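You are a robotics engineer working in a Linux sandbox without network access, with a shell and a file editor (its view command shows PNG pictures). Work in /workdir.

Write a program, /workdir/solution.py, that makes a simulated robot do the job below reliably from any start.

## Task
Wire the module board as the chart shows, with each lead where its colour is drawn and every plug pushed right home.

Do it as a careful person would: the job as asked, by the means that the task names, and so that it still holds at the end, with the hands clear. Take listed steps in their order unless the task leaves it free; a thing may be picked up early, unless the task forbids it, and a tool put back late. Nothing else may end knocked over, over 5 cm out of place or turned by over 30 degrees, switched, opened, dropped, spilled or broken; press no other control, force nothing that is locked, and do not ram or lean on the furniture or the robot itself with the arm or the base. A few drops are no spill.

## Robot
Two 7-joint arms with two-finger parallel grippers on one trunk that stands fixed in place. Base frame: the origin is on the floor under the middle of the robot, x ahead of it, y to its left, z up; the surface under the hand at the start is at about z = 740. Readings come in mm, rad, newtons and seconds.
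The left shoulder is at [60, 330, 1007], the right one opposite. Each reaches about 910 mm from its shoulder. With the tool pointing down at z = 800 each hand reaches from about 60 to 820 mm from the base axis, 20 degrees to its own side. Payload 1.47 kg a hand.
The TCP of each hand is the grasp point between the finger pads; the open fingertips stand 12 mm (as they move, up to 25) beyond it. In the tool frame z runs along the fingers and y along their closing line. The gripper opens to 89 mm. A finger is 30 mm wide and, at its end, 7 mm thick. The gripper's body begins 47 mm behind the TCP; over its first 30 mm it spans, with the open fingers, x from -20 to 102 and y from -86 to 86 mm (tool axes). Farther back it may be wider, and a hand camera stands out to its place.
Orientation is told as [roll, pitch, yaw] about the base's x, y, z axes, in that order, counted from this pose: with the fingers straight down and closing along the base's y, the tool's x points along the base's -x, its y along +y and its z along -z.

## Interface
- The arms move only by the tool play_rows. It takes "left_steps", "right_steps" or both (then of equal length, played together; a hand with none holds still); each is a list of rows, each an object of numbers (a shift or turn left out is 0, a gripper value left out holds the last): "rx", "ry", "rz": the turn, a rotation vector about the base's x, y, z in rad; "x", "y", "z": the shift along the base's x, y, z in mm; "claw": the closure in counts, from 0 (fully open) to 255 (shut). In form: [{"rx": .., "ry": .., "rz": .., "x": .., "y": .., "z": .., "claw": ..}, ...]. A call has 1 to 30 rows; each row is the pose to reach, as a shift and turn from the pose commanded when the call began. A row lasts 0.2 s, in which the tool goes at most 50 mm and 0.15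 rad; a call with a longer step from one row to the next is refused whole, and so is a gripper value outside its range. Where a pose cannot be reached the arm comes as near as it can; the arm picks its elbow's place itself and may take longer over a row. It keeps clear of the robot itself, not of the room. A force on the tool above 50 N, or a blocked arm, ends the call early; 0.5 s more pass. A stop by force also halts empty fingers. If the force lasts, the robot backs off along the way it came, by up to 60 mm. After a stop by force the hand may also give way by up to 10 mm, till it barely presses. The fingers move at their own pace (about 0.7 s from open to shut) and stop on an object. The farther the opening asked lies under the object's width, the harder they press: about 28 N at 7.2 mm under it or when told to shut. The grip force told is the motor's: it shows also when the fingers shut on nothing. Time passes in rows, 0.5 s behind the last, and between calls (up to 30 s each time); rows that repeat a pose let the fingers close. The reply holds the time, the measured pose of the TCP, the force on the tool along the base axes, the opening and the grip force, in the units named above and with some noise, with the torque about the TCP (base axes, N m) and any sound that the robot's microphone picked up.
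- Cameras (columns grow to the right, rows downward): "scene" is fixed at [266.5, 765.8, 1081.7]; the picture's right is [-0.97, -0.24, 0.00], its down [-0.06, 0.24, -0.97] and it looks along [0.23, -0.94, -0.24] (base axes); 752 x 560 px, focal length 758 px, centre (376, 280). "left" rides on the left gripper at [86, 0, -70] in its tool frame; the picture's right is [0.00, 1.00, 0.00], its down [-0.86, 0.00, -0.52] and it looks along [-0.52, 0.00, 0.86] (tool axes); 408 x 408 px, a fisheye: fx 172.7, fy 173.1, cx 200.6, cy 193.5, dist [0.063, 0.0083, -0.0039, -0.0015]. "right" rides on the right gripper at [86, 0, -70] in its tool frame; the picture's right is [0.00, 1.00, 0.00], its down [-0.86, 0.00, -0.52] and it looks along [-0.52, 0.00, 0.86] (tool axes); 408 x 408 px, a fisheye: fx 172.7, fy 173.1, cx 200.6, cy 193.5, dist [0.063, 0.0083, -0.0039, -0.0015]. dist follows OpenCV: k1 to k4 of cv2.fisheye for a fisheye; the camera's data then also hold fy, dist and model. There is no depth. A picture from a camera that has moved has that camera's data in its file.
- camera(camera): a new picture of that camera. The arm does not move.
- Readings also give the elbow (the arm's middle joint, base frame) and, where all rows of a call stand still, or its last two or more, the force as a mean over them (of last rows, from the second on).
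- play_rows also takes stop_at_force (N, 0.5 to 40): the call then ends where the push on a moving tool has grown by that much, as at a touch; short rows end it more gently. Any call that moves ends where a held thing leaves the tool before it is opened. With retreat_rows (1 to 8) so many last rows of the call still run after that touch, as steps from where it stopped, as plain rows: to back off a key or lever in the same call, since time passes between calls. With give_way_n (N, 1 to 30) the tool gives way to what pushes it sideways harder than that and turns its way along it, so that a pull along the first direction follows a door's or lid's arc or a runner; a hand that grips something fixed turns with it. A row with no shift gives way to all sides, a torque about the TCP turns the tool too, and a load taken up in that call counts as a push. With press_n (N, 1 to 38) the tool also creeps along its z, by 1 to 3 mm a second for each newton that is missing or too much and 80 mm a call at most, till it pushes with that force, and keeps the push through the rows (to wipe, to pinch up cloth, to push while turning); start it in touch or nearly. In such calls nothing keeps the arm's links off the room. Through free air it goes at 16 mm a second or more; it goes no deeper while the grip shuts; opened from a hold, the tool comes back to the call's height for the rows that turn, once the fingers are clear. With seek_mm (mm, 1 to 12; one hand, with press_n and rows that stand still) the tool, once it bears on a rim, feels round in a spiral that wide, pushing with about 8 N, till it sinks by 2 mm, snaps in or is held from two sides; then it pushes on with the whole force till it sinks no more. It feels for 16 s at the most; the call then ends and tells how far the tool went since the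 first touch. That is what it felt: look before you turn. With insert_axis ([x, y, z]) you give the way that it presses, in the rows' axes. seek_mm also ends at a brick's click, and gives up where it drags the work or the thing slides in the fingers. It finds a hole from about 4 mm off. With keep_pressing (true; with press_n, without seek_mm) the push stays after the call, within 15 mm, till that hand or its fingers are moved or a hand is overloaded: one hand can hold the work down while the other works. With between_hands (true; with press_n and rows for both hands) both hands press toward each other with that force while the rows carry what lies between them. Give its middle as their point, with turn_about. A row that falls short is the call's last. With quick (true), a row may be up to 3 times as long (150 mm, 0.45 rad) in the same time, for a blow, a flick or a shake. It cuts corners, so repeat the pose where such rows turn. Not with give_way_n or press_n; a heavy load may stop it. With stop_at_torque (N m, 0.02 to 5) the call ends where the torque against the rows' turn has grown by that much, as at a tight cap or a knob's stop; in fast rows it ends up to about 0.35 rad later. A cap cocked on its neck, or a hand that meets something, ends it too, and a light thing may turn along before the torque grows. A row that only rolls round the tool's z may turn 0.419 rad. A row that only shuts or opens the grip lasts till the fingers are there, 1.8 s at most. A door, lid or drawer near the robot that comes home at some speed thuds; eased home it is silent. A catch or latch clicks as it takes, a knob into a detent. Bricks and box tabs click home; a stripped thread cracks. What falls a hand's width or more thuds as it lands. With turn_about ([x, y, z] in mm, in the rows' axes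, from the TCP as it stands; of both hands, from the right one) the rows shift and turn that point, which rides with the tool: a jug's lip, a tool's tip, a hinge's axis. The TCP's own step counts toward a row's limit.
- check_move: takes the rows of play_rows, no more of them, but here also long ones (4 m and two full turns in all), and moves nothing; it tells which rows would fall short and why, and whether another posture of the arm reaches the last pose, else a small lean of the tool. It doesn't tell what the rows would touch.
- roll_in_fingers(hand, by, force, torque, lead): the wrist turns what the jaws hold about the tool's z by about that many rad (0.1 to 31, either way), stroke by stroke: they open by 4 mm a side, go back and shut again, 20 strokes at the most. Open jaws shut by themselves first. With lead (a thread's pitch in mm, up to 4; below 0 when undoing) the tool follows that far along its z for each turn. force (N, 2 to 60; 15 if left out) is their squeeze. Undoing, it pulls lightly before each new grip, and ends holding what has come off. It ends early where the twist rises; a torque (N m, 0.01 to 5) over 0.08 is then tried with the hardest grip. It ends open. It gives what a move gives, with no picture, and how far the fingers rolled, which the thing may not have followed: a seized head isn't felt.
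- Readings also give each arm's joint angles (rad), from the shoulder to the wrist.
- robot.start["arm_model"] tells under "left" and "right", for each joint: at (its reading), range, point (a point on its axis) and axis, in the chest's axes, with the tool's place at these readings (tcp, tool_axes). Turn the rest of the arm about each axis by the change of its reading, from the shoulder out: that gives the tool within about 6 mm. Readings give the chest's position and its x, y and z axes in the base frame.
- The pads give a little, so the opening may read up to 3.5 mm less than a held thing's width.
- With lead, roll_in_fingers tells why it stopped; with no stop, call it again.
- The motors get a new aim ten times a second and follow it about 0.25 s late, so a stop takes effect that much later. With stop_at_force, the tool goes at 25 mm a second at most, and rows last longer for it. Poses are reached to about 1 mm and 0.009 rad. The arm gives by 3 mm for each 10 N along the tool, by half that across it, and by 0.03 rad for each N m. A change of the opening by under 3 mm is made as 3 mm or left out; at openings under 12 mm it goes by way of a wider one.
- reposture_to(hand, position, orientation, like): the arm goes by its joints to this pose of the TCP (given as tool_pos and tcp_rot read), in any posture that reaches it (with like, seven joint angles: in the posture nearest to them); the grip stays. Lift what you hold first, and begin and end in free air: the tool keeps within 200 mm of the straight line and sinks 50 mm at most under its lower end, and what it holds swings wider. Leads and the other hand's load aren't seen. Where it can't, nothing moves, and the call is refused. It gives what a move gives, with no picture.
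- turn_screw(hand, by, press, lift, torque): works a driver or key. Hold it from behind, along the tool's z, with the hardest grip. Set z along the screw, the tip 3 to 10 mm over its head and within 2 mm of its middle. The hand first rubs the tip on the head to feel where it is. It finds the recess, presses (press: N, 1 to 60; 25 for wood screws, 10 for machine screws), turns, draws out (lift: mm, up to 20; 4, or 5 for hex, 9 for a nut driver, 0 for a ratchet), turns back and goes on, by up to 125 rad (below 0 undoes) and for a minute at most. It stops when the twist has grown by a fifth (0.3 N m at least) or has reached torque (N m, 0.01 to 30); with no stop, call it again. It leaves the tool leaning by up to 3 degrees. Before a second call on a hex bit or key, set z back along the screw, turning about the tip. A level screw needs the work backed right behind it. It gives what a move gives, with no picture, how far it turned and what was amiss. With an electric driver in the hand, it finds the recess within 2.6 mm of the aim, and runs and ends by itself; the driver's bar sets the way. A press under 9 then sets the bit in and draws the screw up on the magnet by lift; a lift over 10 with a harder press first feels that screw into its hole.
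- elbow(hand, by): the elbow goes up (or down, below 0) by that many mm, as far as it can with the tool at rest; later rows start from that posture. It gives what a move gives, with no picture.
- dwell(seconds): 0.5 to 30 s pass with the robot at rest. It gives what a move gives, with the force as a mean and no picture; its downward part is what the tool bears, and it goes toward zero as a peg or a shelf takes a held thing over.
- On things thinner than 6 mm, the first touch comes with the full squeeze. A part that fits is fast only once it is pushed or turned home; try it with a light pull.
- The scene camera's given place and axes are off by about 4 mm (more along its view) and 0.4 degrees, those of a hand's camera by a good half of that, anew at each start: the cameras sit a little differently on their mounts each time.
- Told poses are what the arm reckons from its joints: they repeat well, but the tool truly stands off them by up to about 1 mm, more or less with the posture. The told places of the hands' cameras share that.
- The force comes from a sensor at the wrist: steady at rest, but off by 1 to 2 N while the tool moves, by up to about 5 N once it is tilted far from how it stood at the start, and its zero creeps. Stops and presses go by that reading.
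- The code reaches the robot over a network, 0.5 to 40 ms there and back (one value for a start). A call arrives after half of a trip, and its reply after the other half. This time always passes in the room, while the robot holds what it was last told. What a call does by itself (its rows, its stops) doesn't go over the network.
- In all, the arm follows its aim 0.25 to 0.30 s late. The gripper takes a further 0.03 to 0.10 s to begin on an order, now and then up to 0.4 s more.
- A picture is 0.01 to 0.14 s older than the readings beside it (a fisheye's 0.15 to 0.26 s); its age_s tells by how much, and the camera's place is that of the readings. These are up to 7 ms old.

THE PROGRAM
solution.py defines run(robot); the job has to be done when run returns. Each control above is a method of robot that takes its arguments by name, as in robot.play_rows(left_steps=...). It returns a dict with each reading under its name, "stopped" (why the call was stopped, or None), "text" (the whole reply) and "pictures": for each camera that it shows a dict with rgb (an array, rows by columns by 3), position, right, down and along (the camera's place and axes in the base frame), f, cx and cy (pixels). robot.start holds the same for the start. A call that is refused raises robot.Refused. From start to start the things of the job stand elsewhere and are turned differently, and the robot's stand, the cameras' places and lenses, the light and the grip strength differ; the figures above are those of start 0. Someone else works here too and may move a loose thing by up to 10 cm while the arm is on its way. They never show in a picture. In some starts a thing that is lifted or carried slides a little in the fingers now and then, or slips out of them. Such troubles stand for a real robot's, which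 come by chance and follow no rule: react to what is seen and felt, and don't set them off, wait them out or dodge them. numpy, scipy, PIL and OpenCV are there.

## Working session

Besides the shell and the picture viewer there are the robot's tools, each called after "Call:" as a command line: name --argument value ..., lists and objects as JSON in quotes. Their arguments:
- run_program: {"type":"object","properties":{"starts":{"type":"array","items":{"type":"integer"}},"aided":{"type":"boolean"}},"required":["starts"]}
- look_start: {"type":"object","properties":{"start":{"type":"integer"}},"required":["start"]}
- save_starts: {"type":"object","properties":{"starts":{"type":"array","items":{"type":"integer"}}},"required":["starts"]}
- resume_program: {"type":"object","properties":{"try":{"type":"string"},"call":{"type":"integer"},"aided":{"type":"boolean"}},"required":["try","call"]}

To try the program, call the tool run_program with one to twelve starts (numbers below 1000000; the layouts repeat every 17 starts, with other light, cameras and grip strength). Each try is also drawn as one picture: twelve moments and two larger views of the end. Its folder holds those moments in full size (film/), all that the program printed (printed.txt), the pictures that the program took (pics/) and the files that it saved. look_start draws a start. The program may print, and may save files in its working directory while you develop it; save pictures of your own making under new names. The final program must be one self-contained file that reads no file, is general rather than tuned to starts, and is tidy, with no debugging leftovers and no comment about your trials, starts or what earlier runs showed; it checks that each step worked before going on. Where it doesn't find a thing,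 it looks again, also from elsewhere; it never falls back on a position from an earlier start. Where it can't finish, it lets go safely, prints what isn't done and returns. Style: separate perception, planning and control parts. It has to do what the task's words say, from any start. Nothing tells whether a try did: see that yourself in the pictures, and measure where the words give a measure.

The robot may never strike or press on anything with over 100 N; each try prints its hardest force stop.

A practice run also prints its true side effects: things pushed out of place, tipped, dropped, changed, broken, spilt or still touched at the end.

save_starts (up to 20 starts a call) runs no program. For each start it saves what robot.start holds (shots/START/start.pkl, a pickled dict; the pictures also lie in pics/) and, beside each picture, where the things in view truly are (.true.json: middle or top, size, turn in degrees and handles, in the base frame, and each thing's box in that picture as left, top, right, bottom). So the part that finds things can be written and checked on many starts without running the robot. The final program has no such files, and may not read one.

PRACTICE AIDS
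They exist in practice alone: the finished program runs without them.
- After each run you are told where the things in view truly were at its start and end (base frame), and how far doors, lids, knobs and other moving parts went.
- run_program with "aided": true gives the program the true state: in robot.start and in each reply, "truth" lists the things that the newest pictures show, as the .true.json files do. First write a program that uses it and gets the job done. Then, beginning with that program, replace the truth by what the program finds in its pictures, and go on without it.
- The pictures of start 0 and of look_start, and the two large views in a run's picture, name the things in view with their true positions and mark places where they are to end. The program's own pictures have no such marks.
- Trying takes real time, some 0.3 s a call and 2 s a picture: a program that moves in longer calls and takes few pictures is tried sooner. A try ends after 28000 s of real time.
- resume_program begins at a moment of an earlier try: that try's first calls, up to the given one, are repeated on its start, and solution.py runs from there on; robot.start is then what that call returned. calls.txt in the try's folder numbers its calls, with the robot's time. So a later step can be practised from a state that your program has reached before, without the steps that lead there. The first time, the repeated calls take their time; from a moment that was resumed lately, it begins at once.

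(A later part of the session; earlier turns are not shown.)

```bash
cd /workdir && cat src/p4.py src/dbg.py; cat sm.sh lg.sh mkexp.py x1.py
```

```text
# ======================================================================================
# Control
# ======================================================================================

def floats(values):
    return [float(value) for value in values]


class Rig:
    """The robot's moves and readings in terms of poses."""

    def __init__(self, robot):
        self.robot = robot
        self.state = robot.start
        self.arms = {side: Arm(robot.start, side) for side in SIDES}

    def tool(self, side):
        axes = Rotation.from_euler("xyz", self.state[side + "_tcp_rot"]).as_matrix() @ FINGERS_DOWN
        return make_pose(self.state[side + "_tool_pos"], axes)

    def joints(self, side):
        return np.array(self.state[side + "_joint angles"])

    def gap(self, side):
        return self.state[side + "_finger_gap"]

    def force(self, side):
        return np.array(self.state.get(side + "_mean force", self.state[side + "_wrist_force"]))

    def balls(self, side):
        """Balls that enclose an arm and its hand as they stand."""
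        middles, radii = self.arms[side].balls(self.joints(side))
        hand = carried(self.tool(side), [[0, 0, -100], [0, 0, -30], [90, 0, -80]])
        return np.vstack([middles, hand]), np.r_[radii, 60, 65, 25]

    def holds_plug(self, side):
        """Whether the jaws are as far apart as a plug is thick, flat to flat or edge to edge."""
        return HELD_GAP - 2.5 < self.gap(side) < HELD_GAP * np.sqrt(2) + 1

    def outline(self):
        """The robot's hands and forearms as convex sets of points."""
        ball = unit([p for p in itertools.product((-1, 0, 1), repeat=3) if any(p)])
        parts = []
        for side, arm in self.arms.items():
            parts += [carried(self.tool(side), part) for part in hand_parts(round(self.gap(side)))]
            balls = [middle + radius * ball for middle, radius in zip(*arm.balls(self.joints(side)))]
            parts += [np.vstack(pair) for pair in zip(balls, balls[1:])]
        return parts

    def picture(self, camera):
        """A picture of the robot at rest, and the robot's outline at that time."""
        if camera in SIDES:
            self.state = self.robot.dwell(seconds=0.5)
        reply = self.robot.camera(camera=camera)
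        note_picture(self, camera, reply)  #DBG
        return View(camera, reply["pictures"][camera], self.outline())

    def play(self, side, rows, **options):
        """Play rows on one hand; tells whether they ran to their end."""
        self.state = self.robot.play_rows(**{side + "_steps": rows}, **options)
        note_move(self, side, "rows%d" % len(rows), options)  #DBG
        return not self.state["stopped"]

    def slide(self, side, goal, step=25.0, **options):
        """Move the tool straight to a pose; tells whether it got there."""
        now = self.tool(side)
        move = np.r_[goal[:3, 3] - now[:3, 3], rotation_vector(goal[:3, :3] @ now[:3, :3].T)]
        count = int(min(28, max(np.linalg.norm(move[:3]) / step, np.linalg.norm(move[3:]) / 0.1))) + 1
        rows = [dict(zip(("x", "y", "z", "rx", "ry", "rz"), floats(move * k / count)))
                for k in range(1, count + 1)]
        return self.play(side, rows, **options) and distance(self.tool(side)[:3, 3], goal[:3, 3]) < 5

    def set_gap(self, side, gap):
        claw = int(np.clip(255 * (1 - gap / 89), 0, 255))
        self.play(side, [{"claw": claw}] * 2)

    def press(self, side, force):
        """Feel for the hole and push straight down with a force; tells whether it clicked."""
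        self.play(side, [{}] * 7, press_n=force, insert_axis=[0, 0, -1], seek_mm=6)
        return "snap" in self.state["text"] or "click" in self.state["text"]

    def swing(self, side, joints, tool=None, splits=3):
        """Go by the joints to a posture, in legs the robot accepts; tells whether it got there."""
        arm, start = self.arms[side], self.joints(side)
        tool = arm.forward(joints)[0] if tool is None else tool
        if np.all(np.abs(joints - start) < [0.9, 0.9, 0.9, 0.9, 1.7, 1.2, 2.6]):
            angles = Rotation.from_matrix(tool[:3, :3] @ FINGERS_DOWN).as_euler("xyz")
            try:
                self.state = self.robot.reposture_to(hand=side, position=floats(tool[:3, 3]),
                                                     orientation=floats(angles), like=floats(joints))
                note_move(self, side, "swing", joints.round(2))  #DBG
                return not self.state["stopped"]
            except self.robot.Refused:
                log("REFUSED", side, joints.round(2))  #DBG
                splits -= 1
                if splits < 0:
                    return False
        return (self.swing(side, (start + joints) / 2, None, splits)
                and self.swing(side, joints, tool, splits))


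# ---------------- debugging (stripped from the final program) ----------------
import pickle, time, traceback
np.set_printoptions(precision=2, suppress=True, linewidth=250)
_LOG = []
_G = dict(n=0, calls=0, truth={}, t0=time.time())
def log(*a):
    if not _LOG: _LOG.append(open('log.txt', 'w'))
    _LOG[0].write(' '.join(str(x) for x in a).replace('array', '').replace('np.float64','') + '\n'); _LOG[0].flush()
def _truth(reply):
    T = reply.get('truth')
    if T is None: return None
    if isinstance(T, dict): T = T.get('things', T)
    return [t for t in T if t['name'].endswith('plug')]
def note_move(rig, side, what, extra):
    r = rig.state
    lines = [l for l in r['text'].split('\n') if l and not l.startswith(('left_', 'right_', 'chest', 'time')) and 'joints allow' not in l and 'stops so far' not in l]
    log(f"   t={r['time']:.1f} {side[0]} {what}", np.array(r[side + '_tool_pos']), 'F', rig.force(side), 'gap', r[side + '_finger_gap'], 'q', rig.joints(side),
        'dq%.2f' % np.abs(rig.joints(side) - extra).max() if what == 'swing' else extra or '', 'el', np.array(r[side + '_elbow']).round(), '|'.join(lines)[:260])
def note_picture(rig, camera, reply):
    _G['n'] += 1
    p = dict(reply['pictures'][camera]); p['rgb'] = cv2.imencode('.png', np.asarray(p['rgb']))[1]
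    T = _truth(reply)
    if T is not None: _G['truth'] = T
    st = {k: v for k, v in rig.state.items() if k not in ('pictures', 'truth', 'arm_model')}
    pickle.dump((camera, p, st, T), open('v%03d.pkl' % _G['n'], 'wb'))
    log('  PIC', _G['n'], camera)
def note_state(w):
    pickle.dump((w.bench.board, w.mounts, w.whites, {k: v for k, v in w.rig.robot.start.items() if k != 'pictures'}), open('state.pkl', 'wb'))
def note_plugs(tag, bench, plugs):
    for p in plugs:
        T = [t for t in _G['truth'] if t['name'] == p.colour + ' plug']
        e = ''
        if T:
            q = min(T, key=lambda t: distance(t['centre'], p.middle)); e = 'err %s tilt %s' % ((p.middle - q['centre']).round(1), q.get('tilt'))
        log(tag, p.colour, within(bench.board, p.middle).round(), 'h%.0f p%.0f m%.2f' % (heading_of(p.pose) / DEG, pitch_of(p.pose) / DEG, p.match), e)
def note_job(w, j, tag):
    g = j.grasp.grip; lean = np.arctan2(g[0, 2], -g[2, 2]) / DEG; ends = carried(g, [[x, 0, FINGER_END] for x in (-15, 15)])
    log(tag, 't=%.0f' % w.rig.state['time'], j.plug.colour, within(w.bench.board, j.plug.middle).round(), 'h%.0f p%.0f' % (heading_of(j.plug.pose) / DEG, pitch_of(j.plug.pose) / DEG), j.side[0],
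        'lean%.0f d%.0f a%.0f%s r%.0f o%.0f' % (lean, -5 - ends[:, 2].min(), ends[:, 0].max() - 10, ' FLIP' if g[1, 1] < 0 else '', np.arcsin(j.grasp.frame[2, 1]) / DEG, j.grasp.opening), '->', j.socket,
        'f%.0f' % (np.arctan2(j.goal[0, 1], -j.goal[1, 1]) / DEG), '' if j.socket is not None else within(w.bench.board, j.goal[:3, 3]).round(), 'turn%.0f' % (j.turn / DEG), 'c%.1f' % j.cost)
def note_hold(w, j, pose, match):
    tool = w.rig.tool(j.side); want = tool @ np.linalg.inv(j.grasp.grip)
    d = np.linalg.inv(want) @ pose
    out = ['HOLD' if match else '  HOLD2', 'gap', w.rig.gap(j.side), 'est', d[:3, 3].round(1), (rotation_vector(d[:3, :3])[1:] / DEG).round(), 'm%.2f' % match]
    T = [t for t in _G['truth'] if t['name'] == j.plug.colour + ' plug']
    if T:
        q = min(T, key=lambda t: distance(t['centre'], want[:3, 3]))
        out += ['true', within(want, q['centre']).round(1), 'tilt', q.get('tilt')]
    log(*out)
    pickle.dump((j.plug.colour, j.side, j.grasp.grip, j.socket, j.goal, [(p.colour, p.pose) for p in w.bench.seated.values()]), open('h%03d.pkl' % _G['n'], 'wb'))
_run = run
def run(robot):
    try:
        _run(robot)
    except Exception:
        log(traceback.format_exc()); print('CRASH', traceback.format_exc()[-300:])
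    log('END real=%.0f' % (time.time() - _G['t0']))
#!/bin/bash
# compact: one line per job
for d in "$@"; do echo "== $d"; grep -E "^(JOB|  REJOB|SETBACK|END|NO|REFUSED|HOLD|PRESSED|REPRESSED|MISSED|SEAT|Trace|[A-Za-z]*Error)|PIC|passed its limit|blocked" $d/log.txt | awk '/PIC/{p=$2;next} /^JOB/{printf "\n#%s %s %s",p,$2,$3; job=$0; next} /REJOB/{job=$0;next} {if(job!=""){sub(/^ *(RE)?JOB t=[0-9]* [a-z]*/,"",job); printf "%s",job; job=""}; if(/^SEAT/){printf " S%s:%s/%s",$2,$4,$5} else if(/passed its limit|blocked/){printf " |FORCESTOP %s %s",$1,$3} else printf " |%s",$0}' | sed -e 's/  */ /g' -e 's/\[ /[/g' -e 's/\.\([] ]\)/\1/g' -e 's/HOLD gap/g/g' -e 's/PRESSED True/OK/g' | cut -c1-${W:-260}; echo; done
#!/bin/bash
# lg.sh dir from to : trimmed log between sim times
awk -v a=$2 -v b=$3 '{if(match($0,/t=[0-9.]+/)){t=substr($0,RSTART+2,RLENGTH-2)+0}; if(t>=a&&t<=b)print}' $1/log.txt | grep -v "${4:-XXXX}" | sed -e 's/ q \[[^]]*\]//' -e 's/ el \[[^]]*\]//' -e "s/'insert_axis': \[0, 0, -1\], //" -e 's/the [a-z]* tool went since the first touch:/went/' -e 's/stopped in row [0-9]* ([a-z]* hand):/STOP/' -e 's/; the commanded pose.*//' -e 's/the force on the tool changed by as much as was asked/force/' -e 's/  */ /g' -e 's/\[ /[/g' | cut -c1-230
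import sys,subprocess,pickle
# mkexp.py rundir body.py : solution.py = library + embedded state + experiment body
subprocess.run(['python3','build.py'])
st=open(sys.argv[1]+'/state.pkl','rb').read()
src=open('sol.py').read()+'\nSTATE=pickle.loads(%r)\n'%st+'''
def resumed(robot):
    board,mounts,whites,start=STATE
    now=robot.start
    class P:
        Refused=robot.Refused
        def __getattr__(s,k): return getattr(robot,k)
    p=P(); p.start=start
    w=Wiring(p); w.rig.state=now if 'time' in now and 'left_tool_pos' in now else robot.dwell(seconds=0.5)
    w.bench=Bench(board,('red','yellow','red','blue','yellow','green','blue','black','green','black')); w.mounts=mounts; w.whites=whites
    return w
'''+open(sys.argv[2]).read()+'''
_exp=run
def run(robot):
    try: _exp(robot)
    except Exception: log(traceback.format_exc()); print('CRASH',traceback.format_exc()[-400:])
'''
open('solution.py','w').write(src)
def run(robot):
    w=resumed(robot); rig=w.rig; side='left'; top=rig.tool(side); j0=rig.joints(side)
    def tr(tag,pic=True):
        z=''
        if pic:
            T=_truth(robot.camera(camera='scene')); q=min((t for t in T if t['name']=='red plug'),key=lambda t:distance(t['centre'],[652,170,795])); z=(q['centre'],q.get('tilt'))
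        t=rig.tool(side); s=rig.state
        txt='|'.join(l for l in s['text'].split('\n') if 'heard' in l or 'stopped' in l or 'went' in l)[:110]
        log('X',tag,(t[:3,3]-top[:3,3]).round(1),(rotation_vector(t[:3,:3]@top[:3,:3].T)/DEG).round(1),'F',rig.force(side).round(1),'T',s[side+'_wrist_torque'],z,txt)
    def out():
        rig.play(side,[{'z':3.0*k} for k in range(1,8)]); tr('out')
        rig.swing(side,j0,top); rig.play(side,[{'z':-5.0*k} for k in range(1,4)]+[{'z':-15.0}]*2); tr('ready',False)
    rig.play(side,[{'z':-5.0*k} for k in range(1,4)]+[{'z':-15.0}]*2); tr('ready')
    for k in range(16):
        rig.play(side,[{'z':-1.5}]*3); tr('A',k%2==1)
        if rig.force(side)[2]>28 : break
    for k in range(10):
        rig.play(side,[{'z':1.5}]*3); tr('pull',False)
    out()
    for k in range(16):
        f=rig.force(side)
        rig.play(side,[{'z':-1.5,'x':float(0.15*f[0]),'y':float(0.15*f[1])}]*3); tr('B',k%2==1)
        if rig.force(side)[2]>28 : break
    out()
    try:
        rig.play(side,[{'z':-1.5*k} for k in range(1,16)]+[{'z':-22.5}]*2,give_way_n=3); tr('E')
    except robot.Refused as e: log('X refused',e)
    out()
    try:
        rig.play(side,[{}]*12,press_n=24,insert_axis=[0,0,-1],give_way_n=3); tr('D')
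    except robot.Refused as e: log('X refused',e)
    out()
    rig.play(side,[{}]*12,press_n=24,insert_axis=[-0.15,0,-1]); tr('C'); rig.state=robot.dwell(seconds=1); tr('after')
```

```bash
cd /workdir && cat src/p5.py
```

```text
# ======================================================================================
# The job
# ======================================================================================

# Viewpoints: x, y, height over the bench, heading, lean, and the camera's turn about the fingers.
# Those for the calibration are the left hand's, and are mirrored for the right one.
CALIBRATION_SPOTS = ((-70, 130, 150, -10, 10, 0), (-110, 60, 170, -20, 15, 90),
                     (-190, 90, 220, -15, 52, 180), (-70, 130, 130, -25, 50, 180))
CHART_SPOTS = ((-150, -20, 190, -10, 55, 180), (-230, 40, 160, 0, 65, 180))
# Those for finding plugs are counted from the place of interest, the first from before the board.
SURVEY_SPOTS = ((-245, 0, 135, 0, 28, 180), (-130, 0, 170, 0, 35, 180), (-170, 130, 150, -30, 35, 180),
                (-170, -130, 150, 30, 35, 180), (-50, 0, 200, 0, 15, 180), (-260, 0, 200, 0, 0, 180))

PRESS_FORCES = (23, 28, 34)
CORD_PULL_LIMIT = 10.0
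MOST_STEPS = 45


class Wiring:
    """Looks, plans and acts until the board is wired."""

    def __init__(self, robot):
        self.rig = Rig(robot)
        self.bench = None
        self.mounts, self.whites = {}, {}
        self.views = []
        self.parked = set()
        self.side, self.focus = "right", 0.0
        self.setbacks, self.restarts = Counter(), Counter()

    # ---- Getting about ---------------------------------------------------------------

    def move_to(self, side, tool, joints=None):
        """Take the empty hand to a pose; tells whether it got there."""
        rig, arm = self.rig, self.rig.arms[side]
        start, obstacles = rig.joints(side), rig.balls(OTHER_SIDE[side])
        goals = [joints]
        if joints is None:
            goals = [goal for goal in [arm.solve(tool, start), *arm.postures(tool)] if goal is not None
                     and arm_clearance(self.bench, arm, goal, obstacles) > 5]
            goals.sort(key=lambda goal: np.abs(goal - start).max() + 2 * goal[2] ** 2)
        self.parked.discard(side)
        for goal in goals:
            path = plan_transit(self.bench, arm, rig.joints(side), goal, obstacles)
            if path and all(rig.swing(side, posture, tool if posture is goal else None)
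                            for posture in path):
                return True
        log("NO WAY", side, tool[:3, 3].round(), len(goals))  #DBG
        return False

    def park(self, side):
        if side not in self.parked and self.move_to(side, park_pose(side)):
            self.parked.add(side)

    def work_with(self, side):
        """Get the other arm out of this one's way."""
        self.side = side
        self.park(OTHER_SIDE[side])

    def let_go(self, side):
        """Open the fingers and draw the hand back."""
        self.rig.set_gap(side, OPEN)
        tool = self.rig.tool(side)
        self.rig.slide(side, shifted(tool, 70 * unit(0.2 * UP - tool[:3, 2])))

    # ---- Looking ---------------------------------------------------------------------

    def look(self, camera):
        view = self.rig.picture(camera)
        view.remount(self.mounts.get(camera, np.zeros(6)))
        return view

    def look_from(self, side, spot):
        """The view from a viewpoint in a list, which is empty if the hand cannot get there."""
        self.work_with(side)
        return [self.look(side)] if self.move_to(side, viewpoint(self.bench.board, *spot)) else []

    def sights(self, views, colour, besides=None):
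        standing = [plug for plug in self.bench.seated.values()
                    if plug.colour == colour and plug is not besides]
        return [Sight(view, colour, self.whites[view.camera], self.bench.board, standing)
                for view in views if view.camera in self.whites]

    def locate_board(self):
        """The views that show the board and its rough pose; the hands look about if need be."""
        views = [self.look(camera) for camera in (*SIDES, "scene")]
        board = find_board(views)
        for side, turn in itertools.product(SIDES, (0.6, -1.2)):
            if board is None:
                tool, sign = self.rig.tool(side), SIDES[side]
                self.rig.slide(side, make_pose(tool[:3, 3] + [-15, 40 * sign, 25],
                                               rotation([0, -0.15, sign * turn]) @ tool[:3, :3]))
                views += [self.look(side), self.look("scene")]
                board = find_board(views)
        if board is None:
            raise Unfinished("the module board was not found")
        return views, board

    def feel_height(self, side):
        """The height of the sockets' rims, felt with the fingertips."""
        rig, board = self.rig, self.bench.board
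        between = carried(board, SIDES[side] * SOCKETS[2:4].mean(axis=0))
        spot = viewpoint(board, 0, 0, 0, 0, 30, 180)
        fingers = carried(spot, hand_points(OPEN))
        spot = shifted(spot, between - fingers[fingers[:, 2] < fingers[:, 2].min() + 0.1].mean(axis=0))
        if not (self.move_to(side, shifted(spot, 50 * UP)) and rig.slide(side, shifted(spot, 9 * UP))):
            return []
        rig.slide(side, shifted(spot, -8 * UP), step=2, stop_at_force=3)
        height = carried(rig.tool(side), hand_points(OPEN))[:, 2].min()
        touched = rig.state["stopped"] and abs(height - between[2]) < 5
        log("FELT", side, round(height, 2), touched)  #DBG
        rig.slide(side, shifted(spot, 50 * UP))
        return [height] if touched else []

    def calibrate_cameras(self, views):
        """Measure the board's pose and the cameras' mounts and colour casts."""
        heights = []
        for side, sign in SIDES.items():
            for spot in CALIBRATION_SPOTS:
                views += self.look_from(side, np.multiply(spot, [1, sign, 1, sign, 1, sign]))
            self.bench.board = calibrate(views, self.bench.board, 3)[0]
            heights += self.feel_height(side)
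        views.append(self.look("scene"))
        if heights:
            self.bench.board[2, 3] = np.mean(heights)
        self.bench.board, self.mounts, useful = calibrate(views, self.bench.board, 0)
        if min(useful[side] for side in SIDES) < 2:
            raise Unfinished("the hand cameras could not be calibrated on the sockets")
        for camera in useful:
            self.whites[camera] = white_of([view for view in views if view.camera == camera],
                                           self.bench.board)
        log("BOARD", self.bench.board[:3, 3].round(2), round(heading_of(self.bench.board) / DEG, 2), dict(useful))  #DBG
        note_state(self)  #DBG

    def read_wiring(self, views):
        """The sockets' colours on the chart, as the most views agree."""
        readings = Counter()
        for side, spot in [(None, None), *itertools.product(("right", "left"), CHART_SPOTS)]:
            if side is not None:
                views = self.look_from(side, spot)
            readings.update(read_chart(view, self.bench.board, self.whites[view.camera])
                            for view in views if view.camera in self.whites)
            del readings[None]
            log("CHART", list(readings.values()))  #DBG
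            if readings and 2 * max(readings.values()) - sum(readings.values()) >= 2:
                break
        if not readings:
            raise Unfinished("the chart could not be read")
        return readings.most_common(1)[0][0]

    def get_bearings(self):
        for side in SIDES:
            self.rig.set_gap(side, OPEN)
        views, board = self.locate_board()
        self.bench = Bench(board)
        self.calibrate_cameras(views)
        self.bench.wiring = self.read_wiring(views)

    def survey(self, spots):
        """Look from these viewpoints, and find the loose plugs in all views that still hold."""
        bench = self.bench
        for x, y, *posing in spots:
            spot = (x, np.clip(y + self.focus, -260, 260), *posing)
            self.views += self.look_from(self.side, spot) or self.look_from(OTHER_SIDE[self.side], spot)
        self.views = [view for view in self.views if view.camera != "scene"] + [self.look("scene")]
        bench.loose = [plug for colour in COLOURS if bench.open_sockets(colour) for plug in find_plugs(
            colour, self.sights(self.views, colour), bench.board, len(bench.open_sockets(colour)))]
        note_plugs("SURVEY", bench, bench.loose)  #DBG

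    # ---- Choosing --------------------------------------------------------------------

    def plan_for(self, plugs, clearing=False):
        """The best job for one of these loose plugs: into a socket, else out into the open."""
        bench, arms = self.bench, self.rig.arms
        for awkward in (False, True):
            job = cheapest(bench, arms, [replace(job, cost=job.cost + 2 * self.setbacks[plug.colour])
                                         for plug in plugs for job in insertion_jobs(bench, plug, awkward)])
            if job is not None and (awkward or job.grasp.cost < 4):
                return job
        if not clearing:
            return None
        return cheapest(bench, arms, [job for plug in plugs for job in clearing_jobs(
            bench, plug, find_grasps(bench, plug, MOVING_LEANS, True))])

    def choose(self):
        """The next job: a begun lead is finished first, or pulled out again if that cannot be."""
        bench = self.bench
        begun = [plug for plug in bench.seated.values()
                 if bench.open_sockets(plug.colour) and self.restarts[plug.colour] < 3][:1]
        colours = [plug.colour for plug in begun] or [c for c in COLOURS if self.restarts[c] < 3]
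        if not begun or self.setbacks[colours[0]] < 5:
            for spots in (SURVEY_SPOTS[:1], SURVEY_SPOTS[1:2], SURVEY_SPOTS[2:]):
                self.survey(spots)
                plugs = [plug for plug in bench.loose if plug.colour in colours]
                thorough = len(spots) > 1
                if thorough or any(plug.match > 0.72 for plug in plugs):
                    job = self.plan_for([p for p in plugs if thorough or p.match > 0.72], thorough)
                    if job is not None:
                        return job
        for plug in begun:
            self.restarts[plug.colour] += 1
            self.setbacks[plug.colour] = 0
            return cheapest(bench, self.rig.arms, clearing_jobs(bench, plug, socket_grasps(plug)))
        return None

    # ---- One plug --------------------------------------------------------------------

    def stand_off(self, job, standoff):
        self.work_with(job.side)
        tool = job.grasp.tool(standoff)
        joints = self.rig.arms[job.side].solve(tool, job.route[1][1])
        if joints is None or not self.move_to(job.side, tool, joints):
            raise Setback("no way to the plug")

    def close_in(self, job):
        """Bring the hand over a loose plug, measuring it anew on the way; gives the job as it then is."""
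        plug, earlier, self.views = job.plug, self.views, []
        for standoff in (HOVER, LIFT):
            self.stand_off(job, standoff)
            self.views.append(self.look(job.side))
            sights = self.sights(self.views + earlier, plug.colour)
            plug.pose = fit_either_way(plug.colour, sights, self.bench.board, plug.middle,
                                       heading_of(plug.pose), pitch_of(plug.pose)).pose
            plug.match = outline_match(sights[:len(self.views)], plug.pose)
            note_plugs("CLOSE", self.bench, [plug])  #DBG
            if plug.match < 0.5:
                raise Setback("the plug is not where it was")
            job = self.replan(job)
        return job

    def replan(self, job):
        """The job for a plug that has been measured anew, with the same hand if that can be."""
        bench, plug = self.bench, job.plug
        alike = [other for other in insertion_jobs(bench, plug)
                 if (other.side, other.socket) == (job.side, job.socket) and other.grasp.cost < 4]
        job = cheapest(bench, self.rig.arms, alike) or self.plan_for([plug], clearing=True)
        if job is None:
            raise Setback("the plug is out of reach")
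        note_job(self, job, "  REJOB")  #DBG
        return job

    def take(self, side, grasp):
        """Close the fingers on a plug from just before it."""
        rig = self.rig
        self.views = []
        if abs(rig.gap(side) - grasp.opening) > 2:
            rig.set_gap(side, grasp.opening)
        rig.slide(side, grasp.tool(24))
        rig.slide(side, grasp.tool(), step=5, stop_at_force=6)
        if distance(rig.tool(side)[:3, 3], grasp.tool()[:3, 3]) < 4.5:
            rig.set_gap(side, 0)
            if rig.holds_plug(side):
                return
            rig.set_gap(side, grasp.opening)
        log("MISSED", (rig.tool(side)[:3, 3] - grasp.tool()[:3, 3]).round(1))  #DBG
        rig.slide(side, grasp.tool(LIFT))
        raise Setback("the plug is not between the fingers")

    def carry(self, side, route):
        """Carry the held plug through these poses; gives how many it passed without trouble."""
        rig = self.rig
        for passed, (tool, joints) in enumerate(route):
            arrived = rig.swing(side, joints, tool)
            if not rig.holds_plug(side):
                self.let_go(side)
                raise Setback("the plug slipped out of the fingers")
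            if not arrived or np.linalg.norm(rig.force(side)) > CORD_PULL_LIMIT:
                return passed
        return len(route)

    def lay_down(self, side, tool):
        """Lower the held plug toward this tool pose until it rests, and leave it there."""
        self.rig.slide(side, tool, step=5, stop_at_force=4)
        self.let_go(side)

    def take_back(self, job, passed, reason):
        """Return the held plug to where it came from, from so far along its route."""
        route = job.route[passed:0:-1]
        if self.carry(job.side, route) == len(route):
            self.lay_down(job.side, job.grasp.tool(3))
        else:
            self.let_go(job.side)
        raise Setback(reason)

    def measure_grip(self, job):
        """The tool's pose in the held plug's frame as the cameras see it, or None."""
        tool = self.rig.tool(job.side)
        sights = self.sights([self.look(job.side), self.look("scene")], job.plug.colour)
        pose, match = fit_held(sights, tool @ np.linalg.inv(job.grasp.grip))
        note_hold(self, job, pose, match)  #DBG
        return np.linalg.inv(pose) @ tool if match > 0.4 else None

    def enter(self, job, grip, joints):
        """Press the held plug into its socket; gives whether it clicked and how deep the nose went."""
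        rig, side, home = self.rig, job.side, job.goal @ grip
        if not rig.swing(side, joints, shifted(home, (NOSE_LENGTH + 16) * UP)):
            return False, 0.0
        self.look(side), self.look("scene"), note_hold(self, job, rig.tool(side) @ np.linalg.inv(grip), 0)  #DBG
        rig.slide(side, shifted(home, (NOSE_LENGTH + 1.5) * UP), step=4, stop_at_force=6)
        clicked = rig.holds_plug(side) and rig.press(side, PRESS_FORCES[0])
        log("PRESSED", clicked, (rig.tool(side)[:3, 3] - home[:3, 3]).round(1))  #DBG
        return clicked, NOSE_LENGTH + home[2, 3] - rig.tool(side)[2, 3]

    def press_home(self, side, plug):
        """Grip a plug that stands in its socket afresh and press it until it clicks or stays."""
        rig, grasp = self.rig, socket_grasps(plug)[0]
        for force in PRESS_FORCES[1:]:
            rig.set_gap(side, grasp.opening)
            rig.slide(side, grasp.tool(), step=5, stop_at_force=10)
            rig.set_gap(side, 0)
            if not rig.holds_plug(side):
                return False
            clicked = rig.press(side, force)
            log("REPRESSED", clicked, (rig.tool(side)[:3, 3] - grasp.tool()[:3, 3]).round(1))  #DBG
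            if clicked:
                break
        return True

    def plug_in(self, job):
        """Take the held plug from where it has been stood on its nose into its socket."""
        bench, side, arm = self.bench, job.side, self.rig.arms[job.side]
        upright, before = job.route[-4], job.route[-3]
        for _ in range(3):
            grip = self.measure_grip(job)
            if grip is None:
                break
            tools = [shifted(job.goal @ grip, height * UP) for height in (NOSE_LENGTH + 16, 0)]
            steps = follow(bench, arm, tools, job.route[-2][1], self.rig.balls(OTHER_SIDE[side]))
            if not steps or bench.clearance(carried(tools[1], hand_points(HELD_GAP)) + 8 * UP) < 1:
                break
            if self.carry(side, [before]):
                self.look(side), self.look("scene"), note_hold(self, job, self.rig.tool(side) @ np.linalg.inv(grip), 0)  #DBG
                clicked, depth = self.enter(job, grip, steps[0][0])
                if clicked or depth > 6:
                    plug = Plug(job.plug.colour, job.goal)
                    standing = clicked or self.press_home(side, plug)
                    self.let_go(side)
                    if not standing:
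                        raise Setback("the plug did not stay in its socket")
                    bench.seated[job.socket] = plug
                    return
                self.rig.slide(side, shifted(self.rig.tool(side), 20 * UP))
            self.carry(side, [before, upright])
        self.take_back(job, len(job.route) - 4, "the plug did not find its socket")

    def perform(self, job):
        """Take a plug and bring it to the job's goal."""
        rig, bench = self.rig, self.bench
        standing = [number for number, plug in bench.seated.items() if plug is job.plug]
        if not standing:
            job = self.close_in(job)
        self.stand_off(job, LIFT)
        bench.failed_grasps.append(job.grasp.tool())
        self.take(job.side, job.grasp)
        lifted = rig.slide(job.side, job.route[1][0], step=8, stop_at_force=35 if standing else 12)
        if not lifted:
            self.let_go(job.side)
            raise Setback("the plug is held back")
        for number in standing:
            del bench.seated[number]
        self.focus = 0.6 * within(bench.board, job.goal[:3, 3])[1]
        route = job.route[2:-1 if job.socket is None else -3]
        passed = self.carry(job.side, route)
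        if passed < len(route):
            self.take_back(job, passed + 1, "the cord or the arm is held back")
        if job.socket is None:
            self.setbacks[job.plug.colour] += 1
            self.lay_down(job.side, job.route[-1][0])
        else:
            self.plug_in(job)
            self.setbacks[job.plug.colour] = 0
        bench.failed_grasps.clear()

    # ---- The whole board -------------------------------------------------------------

    def doubtful_sockets(self):
        """The sockets whose plugs do not look right home from close by."""
        bench, doubtful = self.bench, []
        for numbers in np.array_split(np.arange(len(SOCKETS)), 4):
            y = SOCKETS[numbers, 1].mean()
            side = "left" if carried(bench.board, [0, y, 0])[1] > 0 else "right"
            views = self.look_from(side, (-120, y, 70, 0, 55, 180)) + [self.look("scene")]
            for number in set(numbers) & set(bench.seated):
                plug = bench.seated[number]
                proud, match = fit_standing(self.sights(views, plug.colour, plug), plug.pose)
                log("SEAT", number, plug.colour, round(proud, 1), round(match, 2))  #DBG
                if proud > 2.2 or match < 0.55:
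                    doubtful.append(number)
        return doubtful

    def try_again_at(self, number):
        """Press a seated plug once more, and strike it off if the socket proves empty."""
        plug = self.bench.seated[number]
        grasp = socket_grasps(plug)[0]
        for side in sorted(SIDES, key=lambda side: -SIDES[side] * plug.middle[1]):
            self.work_with(side)
            if self.move_to(side, grasp.tool(LIFT + 15)):
                self.rig.slide(side, grasp.tool(24))
                if not self.press_home(side, plug):
                    del self.bench.seated[number]
                self.let_go(side)
                self.views = []
                return

    def wire(self):
        """Work until every socket has its plug and has passed inspection, or nothing more helps."""
        bench = self.bench
        for _ in range(MOST_STEPS):
            job = self.choose() if len(bench.seated) < len(SOCKETS) else None
            if job is None:
                count = len(bench.seated)
                for number in self.doubtful_sockets():
                    self.try_again_at(number)
                if len(bench.seated) == len(SOCKETS):
                    return
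                if len(bench.seated) == count:
                    self.restarts.update(c for c in COLOURS if bench.open_sockets(c))
                    if all(self.restarts[c] >= 3 for c in COLOURS if bench.open_sockets(c)):
                        return
                self.views, self.focus = [], -self.focus
                continue
            note_job(self, job, "JOB")  #DBG
            try:
                self.perform(job)
            except Setback as setback:
                log("SETBACK", setback)  #DBG
                self.setbacks[job.plug.colour] += 1

    def stand_clear(self):
        for side in (self.side, OTHER_SIDE[self.side]):
            if self.rig.gap(side) < NARROW - 1:
                self.let_go(side)
            self.park(side)


def run(robot):
    wiring = Wiring(robot)
    try:
        wiring.get_bearings()
        wiring.wire()
        missing = [f"{colour} in socket {number + 1}" for number, colour in enumerate(wiring.bench.wiring)
                   if number not in wiring.bench.seated]
        print("Not plugged in: " + ", ".join(missing) if missing else "The board is wired.")
    except (Unfinished, robot.Refused) as reason:
        print("The wiring is not finished:", reason)
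    if wiring.bench is not None:
        wiring.stand_clear()
```

```bash
cd /workdir && ls runs runs/015* | head -40; grep "^X" runs/015*/log.txt | sed -e 's/  */ /g' -e 's/\[ /[/g' | cut -c1-170 | head -80
```

```text
runs:
002_start0
003_start0
004_start0
005_start0
006_start0
007_start0
007_start11
007_start8
008_start0
009_start0
010_start0
011_start0
012_start0
013_start0
013_start3
013_start7
014_start0
014_start12
014_start3
014_start9
015_start0

runs/015_start0:
calls.txt
film
film.png
log.txt
pics
printed.txt
solution.py
X ready [-0.3 0. -14.3] [0. 0. 0.] F [1.1 0.7 -0.7] T [-0.05, 0.04, -0.08] ([651.0, 170.0, 804.0], 1) 
X A [0. 0. -16.3] [0. -0.1 0. ] F [1.2 0.6 -0.3] T [-0.04, -0.05, -0.09] 
X A [0.3 -0.1 -16.6] [0. -0.2 0. ] F [1.6 0.6 1.3] T [-0.05, -0.11, -0.09] ([651.0, 170.0, 802.0], 1) 
X A [0.3 -0.1 -18.7] [0. -0.1 0. ] F [2. 0.7 1.5] T [-0.04, -0.03, -0.08] 
X A [0.4 -0.3 -19.4] [0. -0.2 0. ] F [0.9 0.9 2.8] T [-0.04, -0.04, -0.07] ([652.0, 170.0, 799.0], 1) 
X A [0.5 0. -20.1] [0. -0.3 0.1] F [0.3 1. 4.2] T [-0.02, -0.06, -0.07] 
X A [0.3 -0.2 -23.2] [0. -0.2 0. ] F [1.2 0.5 3.2] T [-0.05, -0.03, -0.09] ([652.0, 170.0, 795.0], 1) 
X A [0.3 0. -24.2] [-0.1 -0.3 -0.1] F [1.8 -0. 2.7] T [-0.08, -0.05, -0.11] 
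X A [0.3 -0.1 -24.3] [-0. -0.3 -0. ] F [0.8 0.8 4.1] T [-0.04, -0.08, -0.09] ([652.0, 170.0, 795.0], 1) 
X A [0.1 -0.1 -24.8] [-0.1 -0.5 -0.1] F [0.3 0.3 6. ] T [-0.07, -0.16, -0.11] 
X A [-0.1 -0.2 -25.6] [0. -0.6 0.1] F [-0.9 1.1 8.1] T [-0.02, -0.1, -0.08] ([651.0, 170.0, 794.0], 1) 
X A [-0.2 -0.1 -26. ] [-0.1 -0.8 0. ] F [-1. 0.7 9.6] T [-0.04, -0.12, -0.09] 
X A [-0.2 -0.4 -26.3] [-0. -0.8 0.1] F [-2.3 1.4 11.4] T [-0.01, -0.14, -0.06] ([651.0, 170.0, 793.0], 2) 
X A [-0.2 -0.4 -26.7] [-0. -0.9 0.1] F [-3.1 1.7 13. ] T [-0.01, -0.13, -0.07] 
X A [-0.2 -0.1 -26.8] [-0.1 -1. 0. ] F [-3.2 1.2 14.5] T [-0.03, -0.14, -0.09] ([651.0, 170.0, 792.0], 2) 
X A [-0.2 -0.2 -27.2] [-0.1 -1.1 0.1] F [-4.4 2.1 16.1] T [-0.01, -0.18, -0.09] 
X A [0. -0.3 -30.9] [0. -0.8 0.1] F [-2.5 1. 13.1] T [0.05, -0.08, -0.05] ([652.0, 170.0, 788.0], 1) heard: snap
X pull [0.1 -0.3 -30.9] [0. -0.7 0. ] F [-1.1 0.5 10.4] T [0.02, -0.1, -0.06] 
X pull [0.2 -0.3 -30.8] [-0. -0.6 -0.1] F [-0.3 0.3 8.5] T [0.01, -0.09, -0.08] 
X pull [0.2 -0.3 -30.8] [-0. -0.5 -0.1] F [0.4 0.2 6.9] T [-0.01, -0.05, -0.08] 
X pull [0.3 -0.2 -30.7] [0. -0.4 -0. ] F [1.8 -0.2 3.7] T [-0.04, -0.04, -0.09] 
X pull [0.3 -0.2 -30.7] [0. -0.3 -0. ] F [4.4 -0.4 1.4] T [-0.05, -0.13, -0.08] 
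X pull [0.4 -0.2 -30.6] [0. -0.2 -0.1] F [5.9 -0.7 -1.6] T [-0.07, -0.1, -0.07] 
X pull [0.5 -0.2 -30.6] [0. -0.1 -0.1] F [6.5 -0.9 -3.1] T [-0.08, -0.08, -0.1] 
X pull [0.8 -0.4 -30.5] [-0. 0.1 -0.2] F [7.9 -1.2 -5.8] T [-0.1, -0.08, -0.11] 
X pull [0.8 -0.4 -30.4] [-0. 0.2 -0.2] F [8.6 -1.4 -7.3] T [-0.11, -0.09, -0.11] 
X pull [0.7 -0.2 -29.3] [-0. 0.3 -0.2] F [9.1 -1.5 -8.8] T [-0.15, -0.08, -0.16] 
X out [-0.6 0.4 -3.2] [0. 0. 0.] F [1.3 0.8 -0.8] T [-0.05, 0.04, -0.1] ([651.0, 171.0, 816.0], 1) heard: pop
X ready [0.3 0.4 -15.1] [0. 0. 0.] F [1.1 0.6 -0.8] T [-0.05, 0.01, -0.09] 
X B [0.1 0.2 -16. ] [0. 0. 0.] F [1.1 0.6 -0.4] T [-0.06, 0.01, -0.1] 
X B [0.3 -0.2 -18. ] [-0.1 -0. -0.1] F [1.7 -0.3 0.2] T [-0.11, -0.01, -0.13] ([652.0, 170.0, 801.0], 1) 
X B [0.2 0. -18.1] [-0.1 -0.2 -0.1] F [1.6 -1.2 1.4] T [-0.14, -0.06, -0.14] 
X B [0.2 -0.2 -19.7] [-0.1 -0.1 -0.1] F [-0.8 -0.8 3.9] T [-0.12, 0.01, -0.14] ([652.0, 170.0, 799.0], 1) 
X B [0.3 -0.1 -20.4] [-0.1 -0.2 -0.1] F [-0.6 -0.6 4.8] T [-0.11, 0.02, -0.12] 
X B [0.1 -0.1 -20.6] [-0.1 -0.3 -0. ] F [-0.4 -0.5 5.5] T [-0.1, -0.04, -0.11] ([651.0, 170.0, 798.0], 1) 
X B [0.2 -0.1 -24.2] [-0.1 -0.3 -0.1] F [1.1 -0.7 3.4] T [-0.12, -0.06, -0.15] 
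X B [0.3 -0.1 -24.6] [-0.1 -0.2 -0.1] F [-1.6 -0.4 5.9] T [-0.1, 0.01, -0.12] ([652.0, 170.0, 794.0], 1) 
X B [0. -0.2 -25. ] [-0.1 -0.5 0. ] F [-0.6 -0.3 6.8] T [-0.09, -0.06, -0.11] 
X B [-0.1 -0.2 -25.4] [-0.1 -0.6 -0. ] F [-1.1 -0.2 8.2] T [-0.08, -0.06, -0.11] ([651.0, 170.0, 794.0], 2) 
X B [-0.2 -0.3 -25.7] [-0.1 -0.7 -0. ] F [-1.8 0. 9.8] T [-0.07, -0.09, -0.11] 
X B [-0.2 -0.3 -26.1] [-0.1 -0.8 0. ] F [-2.5 0.3 11.5] T [-0.08, -0.1, -0.12] ([651.0, 170.0, 793.0], 2) 
X B [-0.3 -0.3 -26.7] [-0.1 -0.9 0. ] F [-3.2 0.4 13.1] T [-0.06, -0.13, -0.11] 
X B [-0.4 -0.3 -26.8] [-0.1 -1.1 0.2] F [-2. 0.6 14.2] T [-0.05, -0.16, -0.12] ([651.0, 170.0, 793.0], 2) 
X B [-0.5 -0.3 -27.1] [-0.2 -1.3 0.2] F [-3.2 1. 16.9] T [-0.06, -0.18, -0.14] 
X B [-0.6 -0.3 -27.2] [-0.2 -1.5 0.1] F [-3.2 0.3 18.1] T [-0.03, -0.22, -0.1] ([651.0, 170.0, 792.0], 2) 
X out [-0.9 0.2 -21.3] [-0. 0.2 0. ] F [5.9 -1.5 -5. ] T [-0.13, 0.0, -0.15] ([651.0, 170.0, 797.0], 3) 
X ready [-0.1 0.6 -14.6] [0. 0. 0.] F [1.3 0.6 -0.7] T [-0.04, 0.07, -0.07] 
X E [-3. 0.4 -22.9] [-0.4 -2.4 -0.3] F [6.2 -0.4 7.9] T [-0.1, -0.23, -0.17] ([649.0, 170.0, 797.0], 6) 
X out [-4.6 0.5 -21.3] [0.1 0.4 -0.6] F [18.2 -3.5 -24.2] T [-0.12, 0.41, -0.21] ([649.0, 170.0, 797.0], 8) 
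X ready [0. 0.1 -14.8] [-0.1 -0. -0.2] F [1.2 0.7 -0.8] T [-0.05, 0.06, -0.09] 
X D [-3.1 -0.1 -18. ] [-0.3 -5.6 -0.1] F [-3.7 1.6 19.6] T [-0.05, -0.6, -0.1] ([651.0, 170.0, 804.0], 12) 
X out [-6.1 1.5 -13.4] [0.1 -2.9 -0.1] F [1.5 0.9 -0.7] T [-0.05, 0.05, -0.11] ([648.0, 172.0, 807.0], 10) 
X ready [-0.1 0.3 -15. ] [-0.1 -0.1 -0.1] F [1.2 0.7 -0.2] T [-0.05, 0.06, -0.07] 
X C [-1.2 -0.5 -16.4] [-0.3 -2.6 0.2] F [-5.1 2.1 20.9] T [0.04, -0.45, -0.07] ([652.0, 170.0, 804.0], 9) 
X after [-1.1 -0.6 -16.4] [-0.3 -2.6 0.2] F [-5.6 2.3 24.8] T [0.04, -0.43, -0.04] ([652.0, 170.0, 804.0], 9) 
```

```bash
cd /workdir && for s in 0 9; do echo == $s; grep -B2 -E "^PRESSED" runs/014_start$s/log.txt | grep -v "^--" | sed -e 's/ q \[[^]]*\]//' -e 's/ el \[[^]]*\]//' -e "s/'insert_axis': \[0, 0, -1\], //" -e 's/the [a-z]* tool went since the first touch:/went/' -e 's/  */ /g' -e 's/\[ /[/g' | grep -v "stop_at_force': 6} *$" | cut -c1-250 | head -24; done
```

```text
== 0
 t=108.6 r rows7 [628.4 24.6 805.9] F [-0.96 -1.52 8.13] gap 14.0 {'press_n': 23, 'seek_mm': 6} went [-1.0, 0.7, -9.0]|stopped in row 7 (right hand): it sank and bears again, or is held from two sides; the commanded pose is now the measured one
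PRESSED False [1.1 0.6 3.5]
 t=178.8 r rows7 [628.7 -123.8 802.9] F [-1.71 -1.03 8.47] gap 14.0 {'press_n': 23, 'seek_mm': 6} went [-0.8, 0.4, -11.7]|heard: snap|stopped in row 7 (right hand): it sank and bears again, or is held from two sides; the commanded pose is now the mea
PRESSED True [-0.5 0.2 1. ]
 t=220.8 l rows7 [625.7 170.4 807.3] F [-0.79 0.53 7.21] gap 14.0 {'press_n': 23, 'seek_mm': 6} went [-1.0, -0.2, -7.0]|stopped in row 7 (left hand): it sank and bears again, or is held from two sides; the commanded pose is now the measured one
PRESSED False [-0.4 0. 4.6]
 t=300.9 l rows7 [632.3 66.9 794.8] F [1.23 2.6 6.17] gap 19.6 {'press_n': 23, 'seek_mm': 6} went [-1.1, -0.7, -11.3]|heard: snap|stopped in row 7 (left hand): it sank and bears again, or is held from two sides; the commanded pose is now the measured
PRESSED True [0.9 -0.5 -3.4]
 t=341.9 r rows7 [627.7 -32.8 802.9] F [-2.01 -0.35 8.88] gap 14.0 {'press_n': 23, 'seek_mm': 6} went [-0.7, 0.0, -12.1]|heard: snap|stopped in row 7 (right hand): it sank and bears again, or is held from two sides; the commanded pose is now the meas
PRESSED True [0.3 -0.3 0.2]
 t=395.9 l rows7 [629.7 129.3 818.5] F [1. 0.31 7.45] gap 14.4 {'press_n': 23, 'seek_mm': 6} went [-0.7, 6.7, -1.7]
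PRESSED False [-0.9 6.5 14.9]
 t=411.4 l rows7 [628.3 122.2 802.8] F [-1.09 1.89 6.21] gap 14.0 {'press_n': 23, 'seek_mm': 6} went [-0.4, -0.3, -5.0]|stopped in row 7 (left hand): it sank and bears again, or is held from two sides; the commanded pose is now the measured one
PRESSED False [-0.1 -0.9 5. ]
 t=494.1 r rows7 [627.8 -222. 807.6] F [-1.71 -0.96 8.33] gap 14.0 {'press_n': 23, 'seek_mm': 6} went [-0.9, 0.5, -7.4]|stopped in row 7 (right hand): it sank and bears again, or is held from two sides; the commanded pose is now the measured one
PRESSED False [-0.4 0.2 5. ]
 t=565.5 r rows7 [630.6 -79.5 806.5] F [-1.49 -0.66 8.41] gap 14.0 {'press_n': 23, 'seek_mm': 6} went [-1.1, -0.3, -7.5]|stopped in row 7 (right hand): it sank and bears again, or is held from two sides; the commanded pose is now the measured one
PRESSED False [-0. -0.4 4.8]
 t=639.4 r rows7 [627.4 -172. 809.8] F [-1.8 -0.76 9.78] gap 14.0 {'press_n': 23, 'seek_mm': 6} went [-1.2, 0.0, -8.9]|stopped in row 7 (right hand): it sank and bears again, or is held from two sides; the commanded pose is now the measured one
PRESSED False [-1.3 -0.3 7.2]
 t=715.6 r rows7 [630.4 -264.6 803.2] F [-2.03 -0.7 9.68] gap 14.0 {'press_n': 23, 'seek_mm': 6} went [-1.7, 0.5, -15.1]|heard: snap|stopped in row 7 (right hand): it sank and bears again, or is held from two sides; the commanded pose is now the meas
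PRESSED True [-1.7 -0.1 1. ]
== 9
 t=122.2 l rows7 [628.3 163. 823.3] F [-0.39 -0.12 6.49] gap 13.9 {'press_n': 23, 'seek_mm': 6} went [-1.6, -7.1, -1.9]
PRESSED False [-1.7 -6.9 13.2]
 t=136.9 l rows7 [626.7 169.5 800.9] F [-0.73 0.74 7.32] gap 13.9 {'press_n': 23, 'seek_mm': 6} went [-2.5, -0.3, -11.0]|stopped in row 7 (left hand): it sank and bears again, or is held from two sides; the commanded pose is now the measured one
PRESSED False [-1.2 -0.6 -0.5]
 t=180.2 l rows7 [631.6 71.5 802.5] F [-1.5 1.41 6.85] gap 13.9 {'press_n': 23, 'seek_mm': 6} went [-0.7, -0.4, -11.5]|heard: snap|stopped in row 7 (left hand): it sank and bears again, or is held from two sides; the commanded pose is now the measure
PRESSED True [-0.4 -0.5 0.2]
 t=222.5 r rows7 [628.1 -26.6 805.6] F [-0.06 -2.22 7.3 ] gap 13.9 {'press_n': 23, 'seek_mm': 6} went [-0.9, -0.1, -12.8]|heard: snap|stopped in row 7 (right hand): it sank and bears again, or is held from two sides; the commanded pose is now the mea
PRESSED True [0.1 -0.3 2.4]
 t=267.3 l rows7 [626.3 121.6 800.1] F [-1.35 1.1 8.97] gap 13.9 {'press_n': 23, 'seek_mm': 6} went [-2.5, -0.7, -14.7]|heard: snap|stopped in row 7 (left hand): it sank and bears again, or is held from two sides; the commanded pose is now the measur
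PRESSED True [-1.5 -0.4 -2.3]
 t=309.7 r rows7 [627.3 -215.7 807.5] F [-1.02 -1.33 9.2 ] gap 13.9 {'press_n': 23, 'seek_mm': 6} went [-0.9, 0.7, -14.0]|stopped in row 7 (right hand): it sank and bears again, or is held from two sides; the commanded pose is now the measured one
PRESSED False [0.1 -0.7 6.3]
 t=391.6 r rows7 [633.1 -79.1 802. ] F [-0.53 -2.95 5.85] gap 19.6 {'press_n': 23, 'seek_mm': 6} went [-0.2, 0.0, -12.0]|heard: snap|stopped in row 7 (right hand): it sank and bears again, or is held from two sides; the commanded pose is now the meas
PRESSED True [0.5 0.1 -0.9]
 t=432.7 l rows7 [626.1 23.8 808.3] F [-1.54 1.22 7.45] gap 13.9 {'press_n': 23, 'seek_mm': 6} went [-0.2, -0.6, -5.3]|stopped in row 7 (left hand): it sank and bears again, or is held from two sides; the commanded pose is now the measured one
PRESSED False [-0. -0.5 8. ]
 t=491.5 r rows7 [633.4 -129.3 800.3] F [-0.82 -2.32 5.89] gap 13.9 {'press_n': 23, 'seek_mm': 6} went [-1.4, 0.3, -11.9]|heard: snap|stopped in row 7 (right hand): it sank and bears again, or is held from two sides; the commanded pose is now the mea
PRESSED True [-0.5 0.1 -0.2]
 t=540.2 l rows7 [627.3 -172.9 807.2] F [-1.57 2.2 6.73] gap 13.9 {'press_n': 23, 'seek_mm': 6} went [-0.6, -0.6, -7.2]|stopped in row 7 (left hand): it sank and bears again, or is held from two sides; the commanded pose is now the measured one
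PRESSED False [-0.3 -1. 4.1]
 t=622.4 r rows7 [633. -264.8 803.4] F [-1.29 -0.81 7.71] gap 13.9 {'press_n': 23, 'seek_mm': 6} went [-0.8, 0.3, -7.4]|stopped in row 7 (right hand): it sank and bears again, or is held from two sides; the commanded pose is now the measured one
PRESSED False [0.5 0.2 2.3]
```

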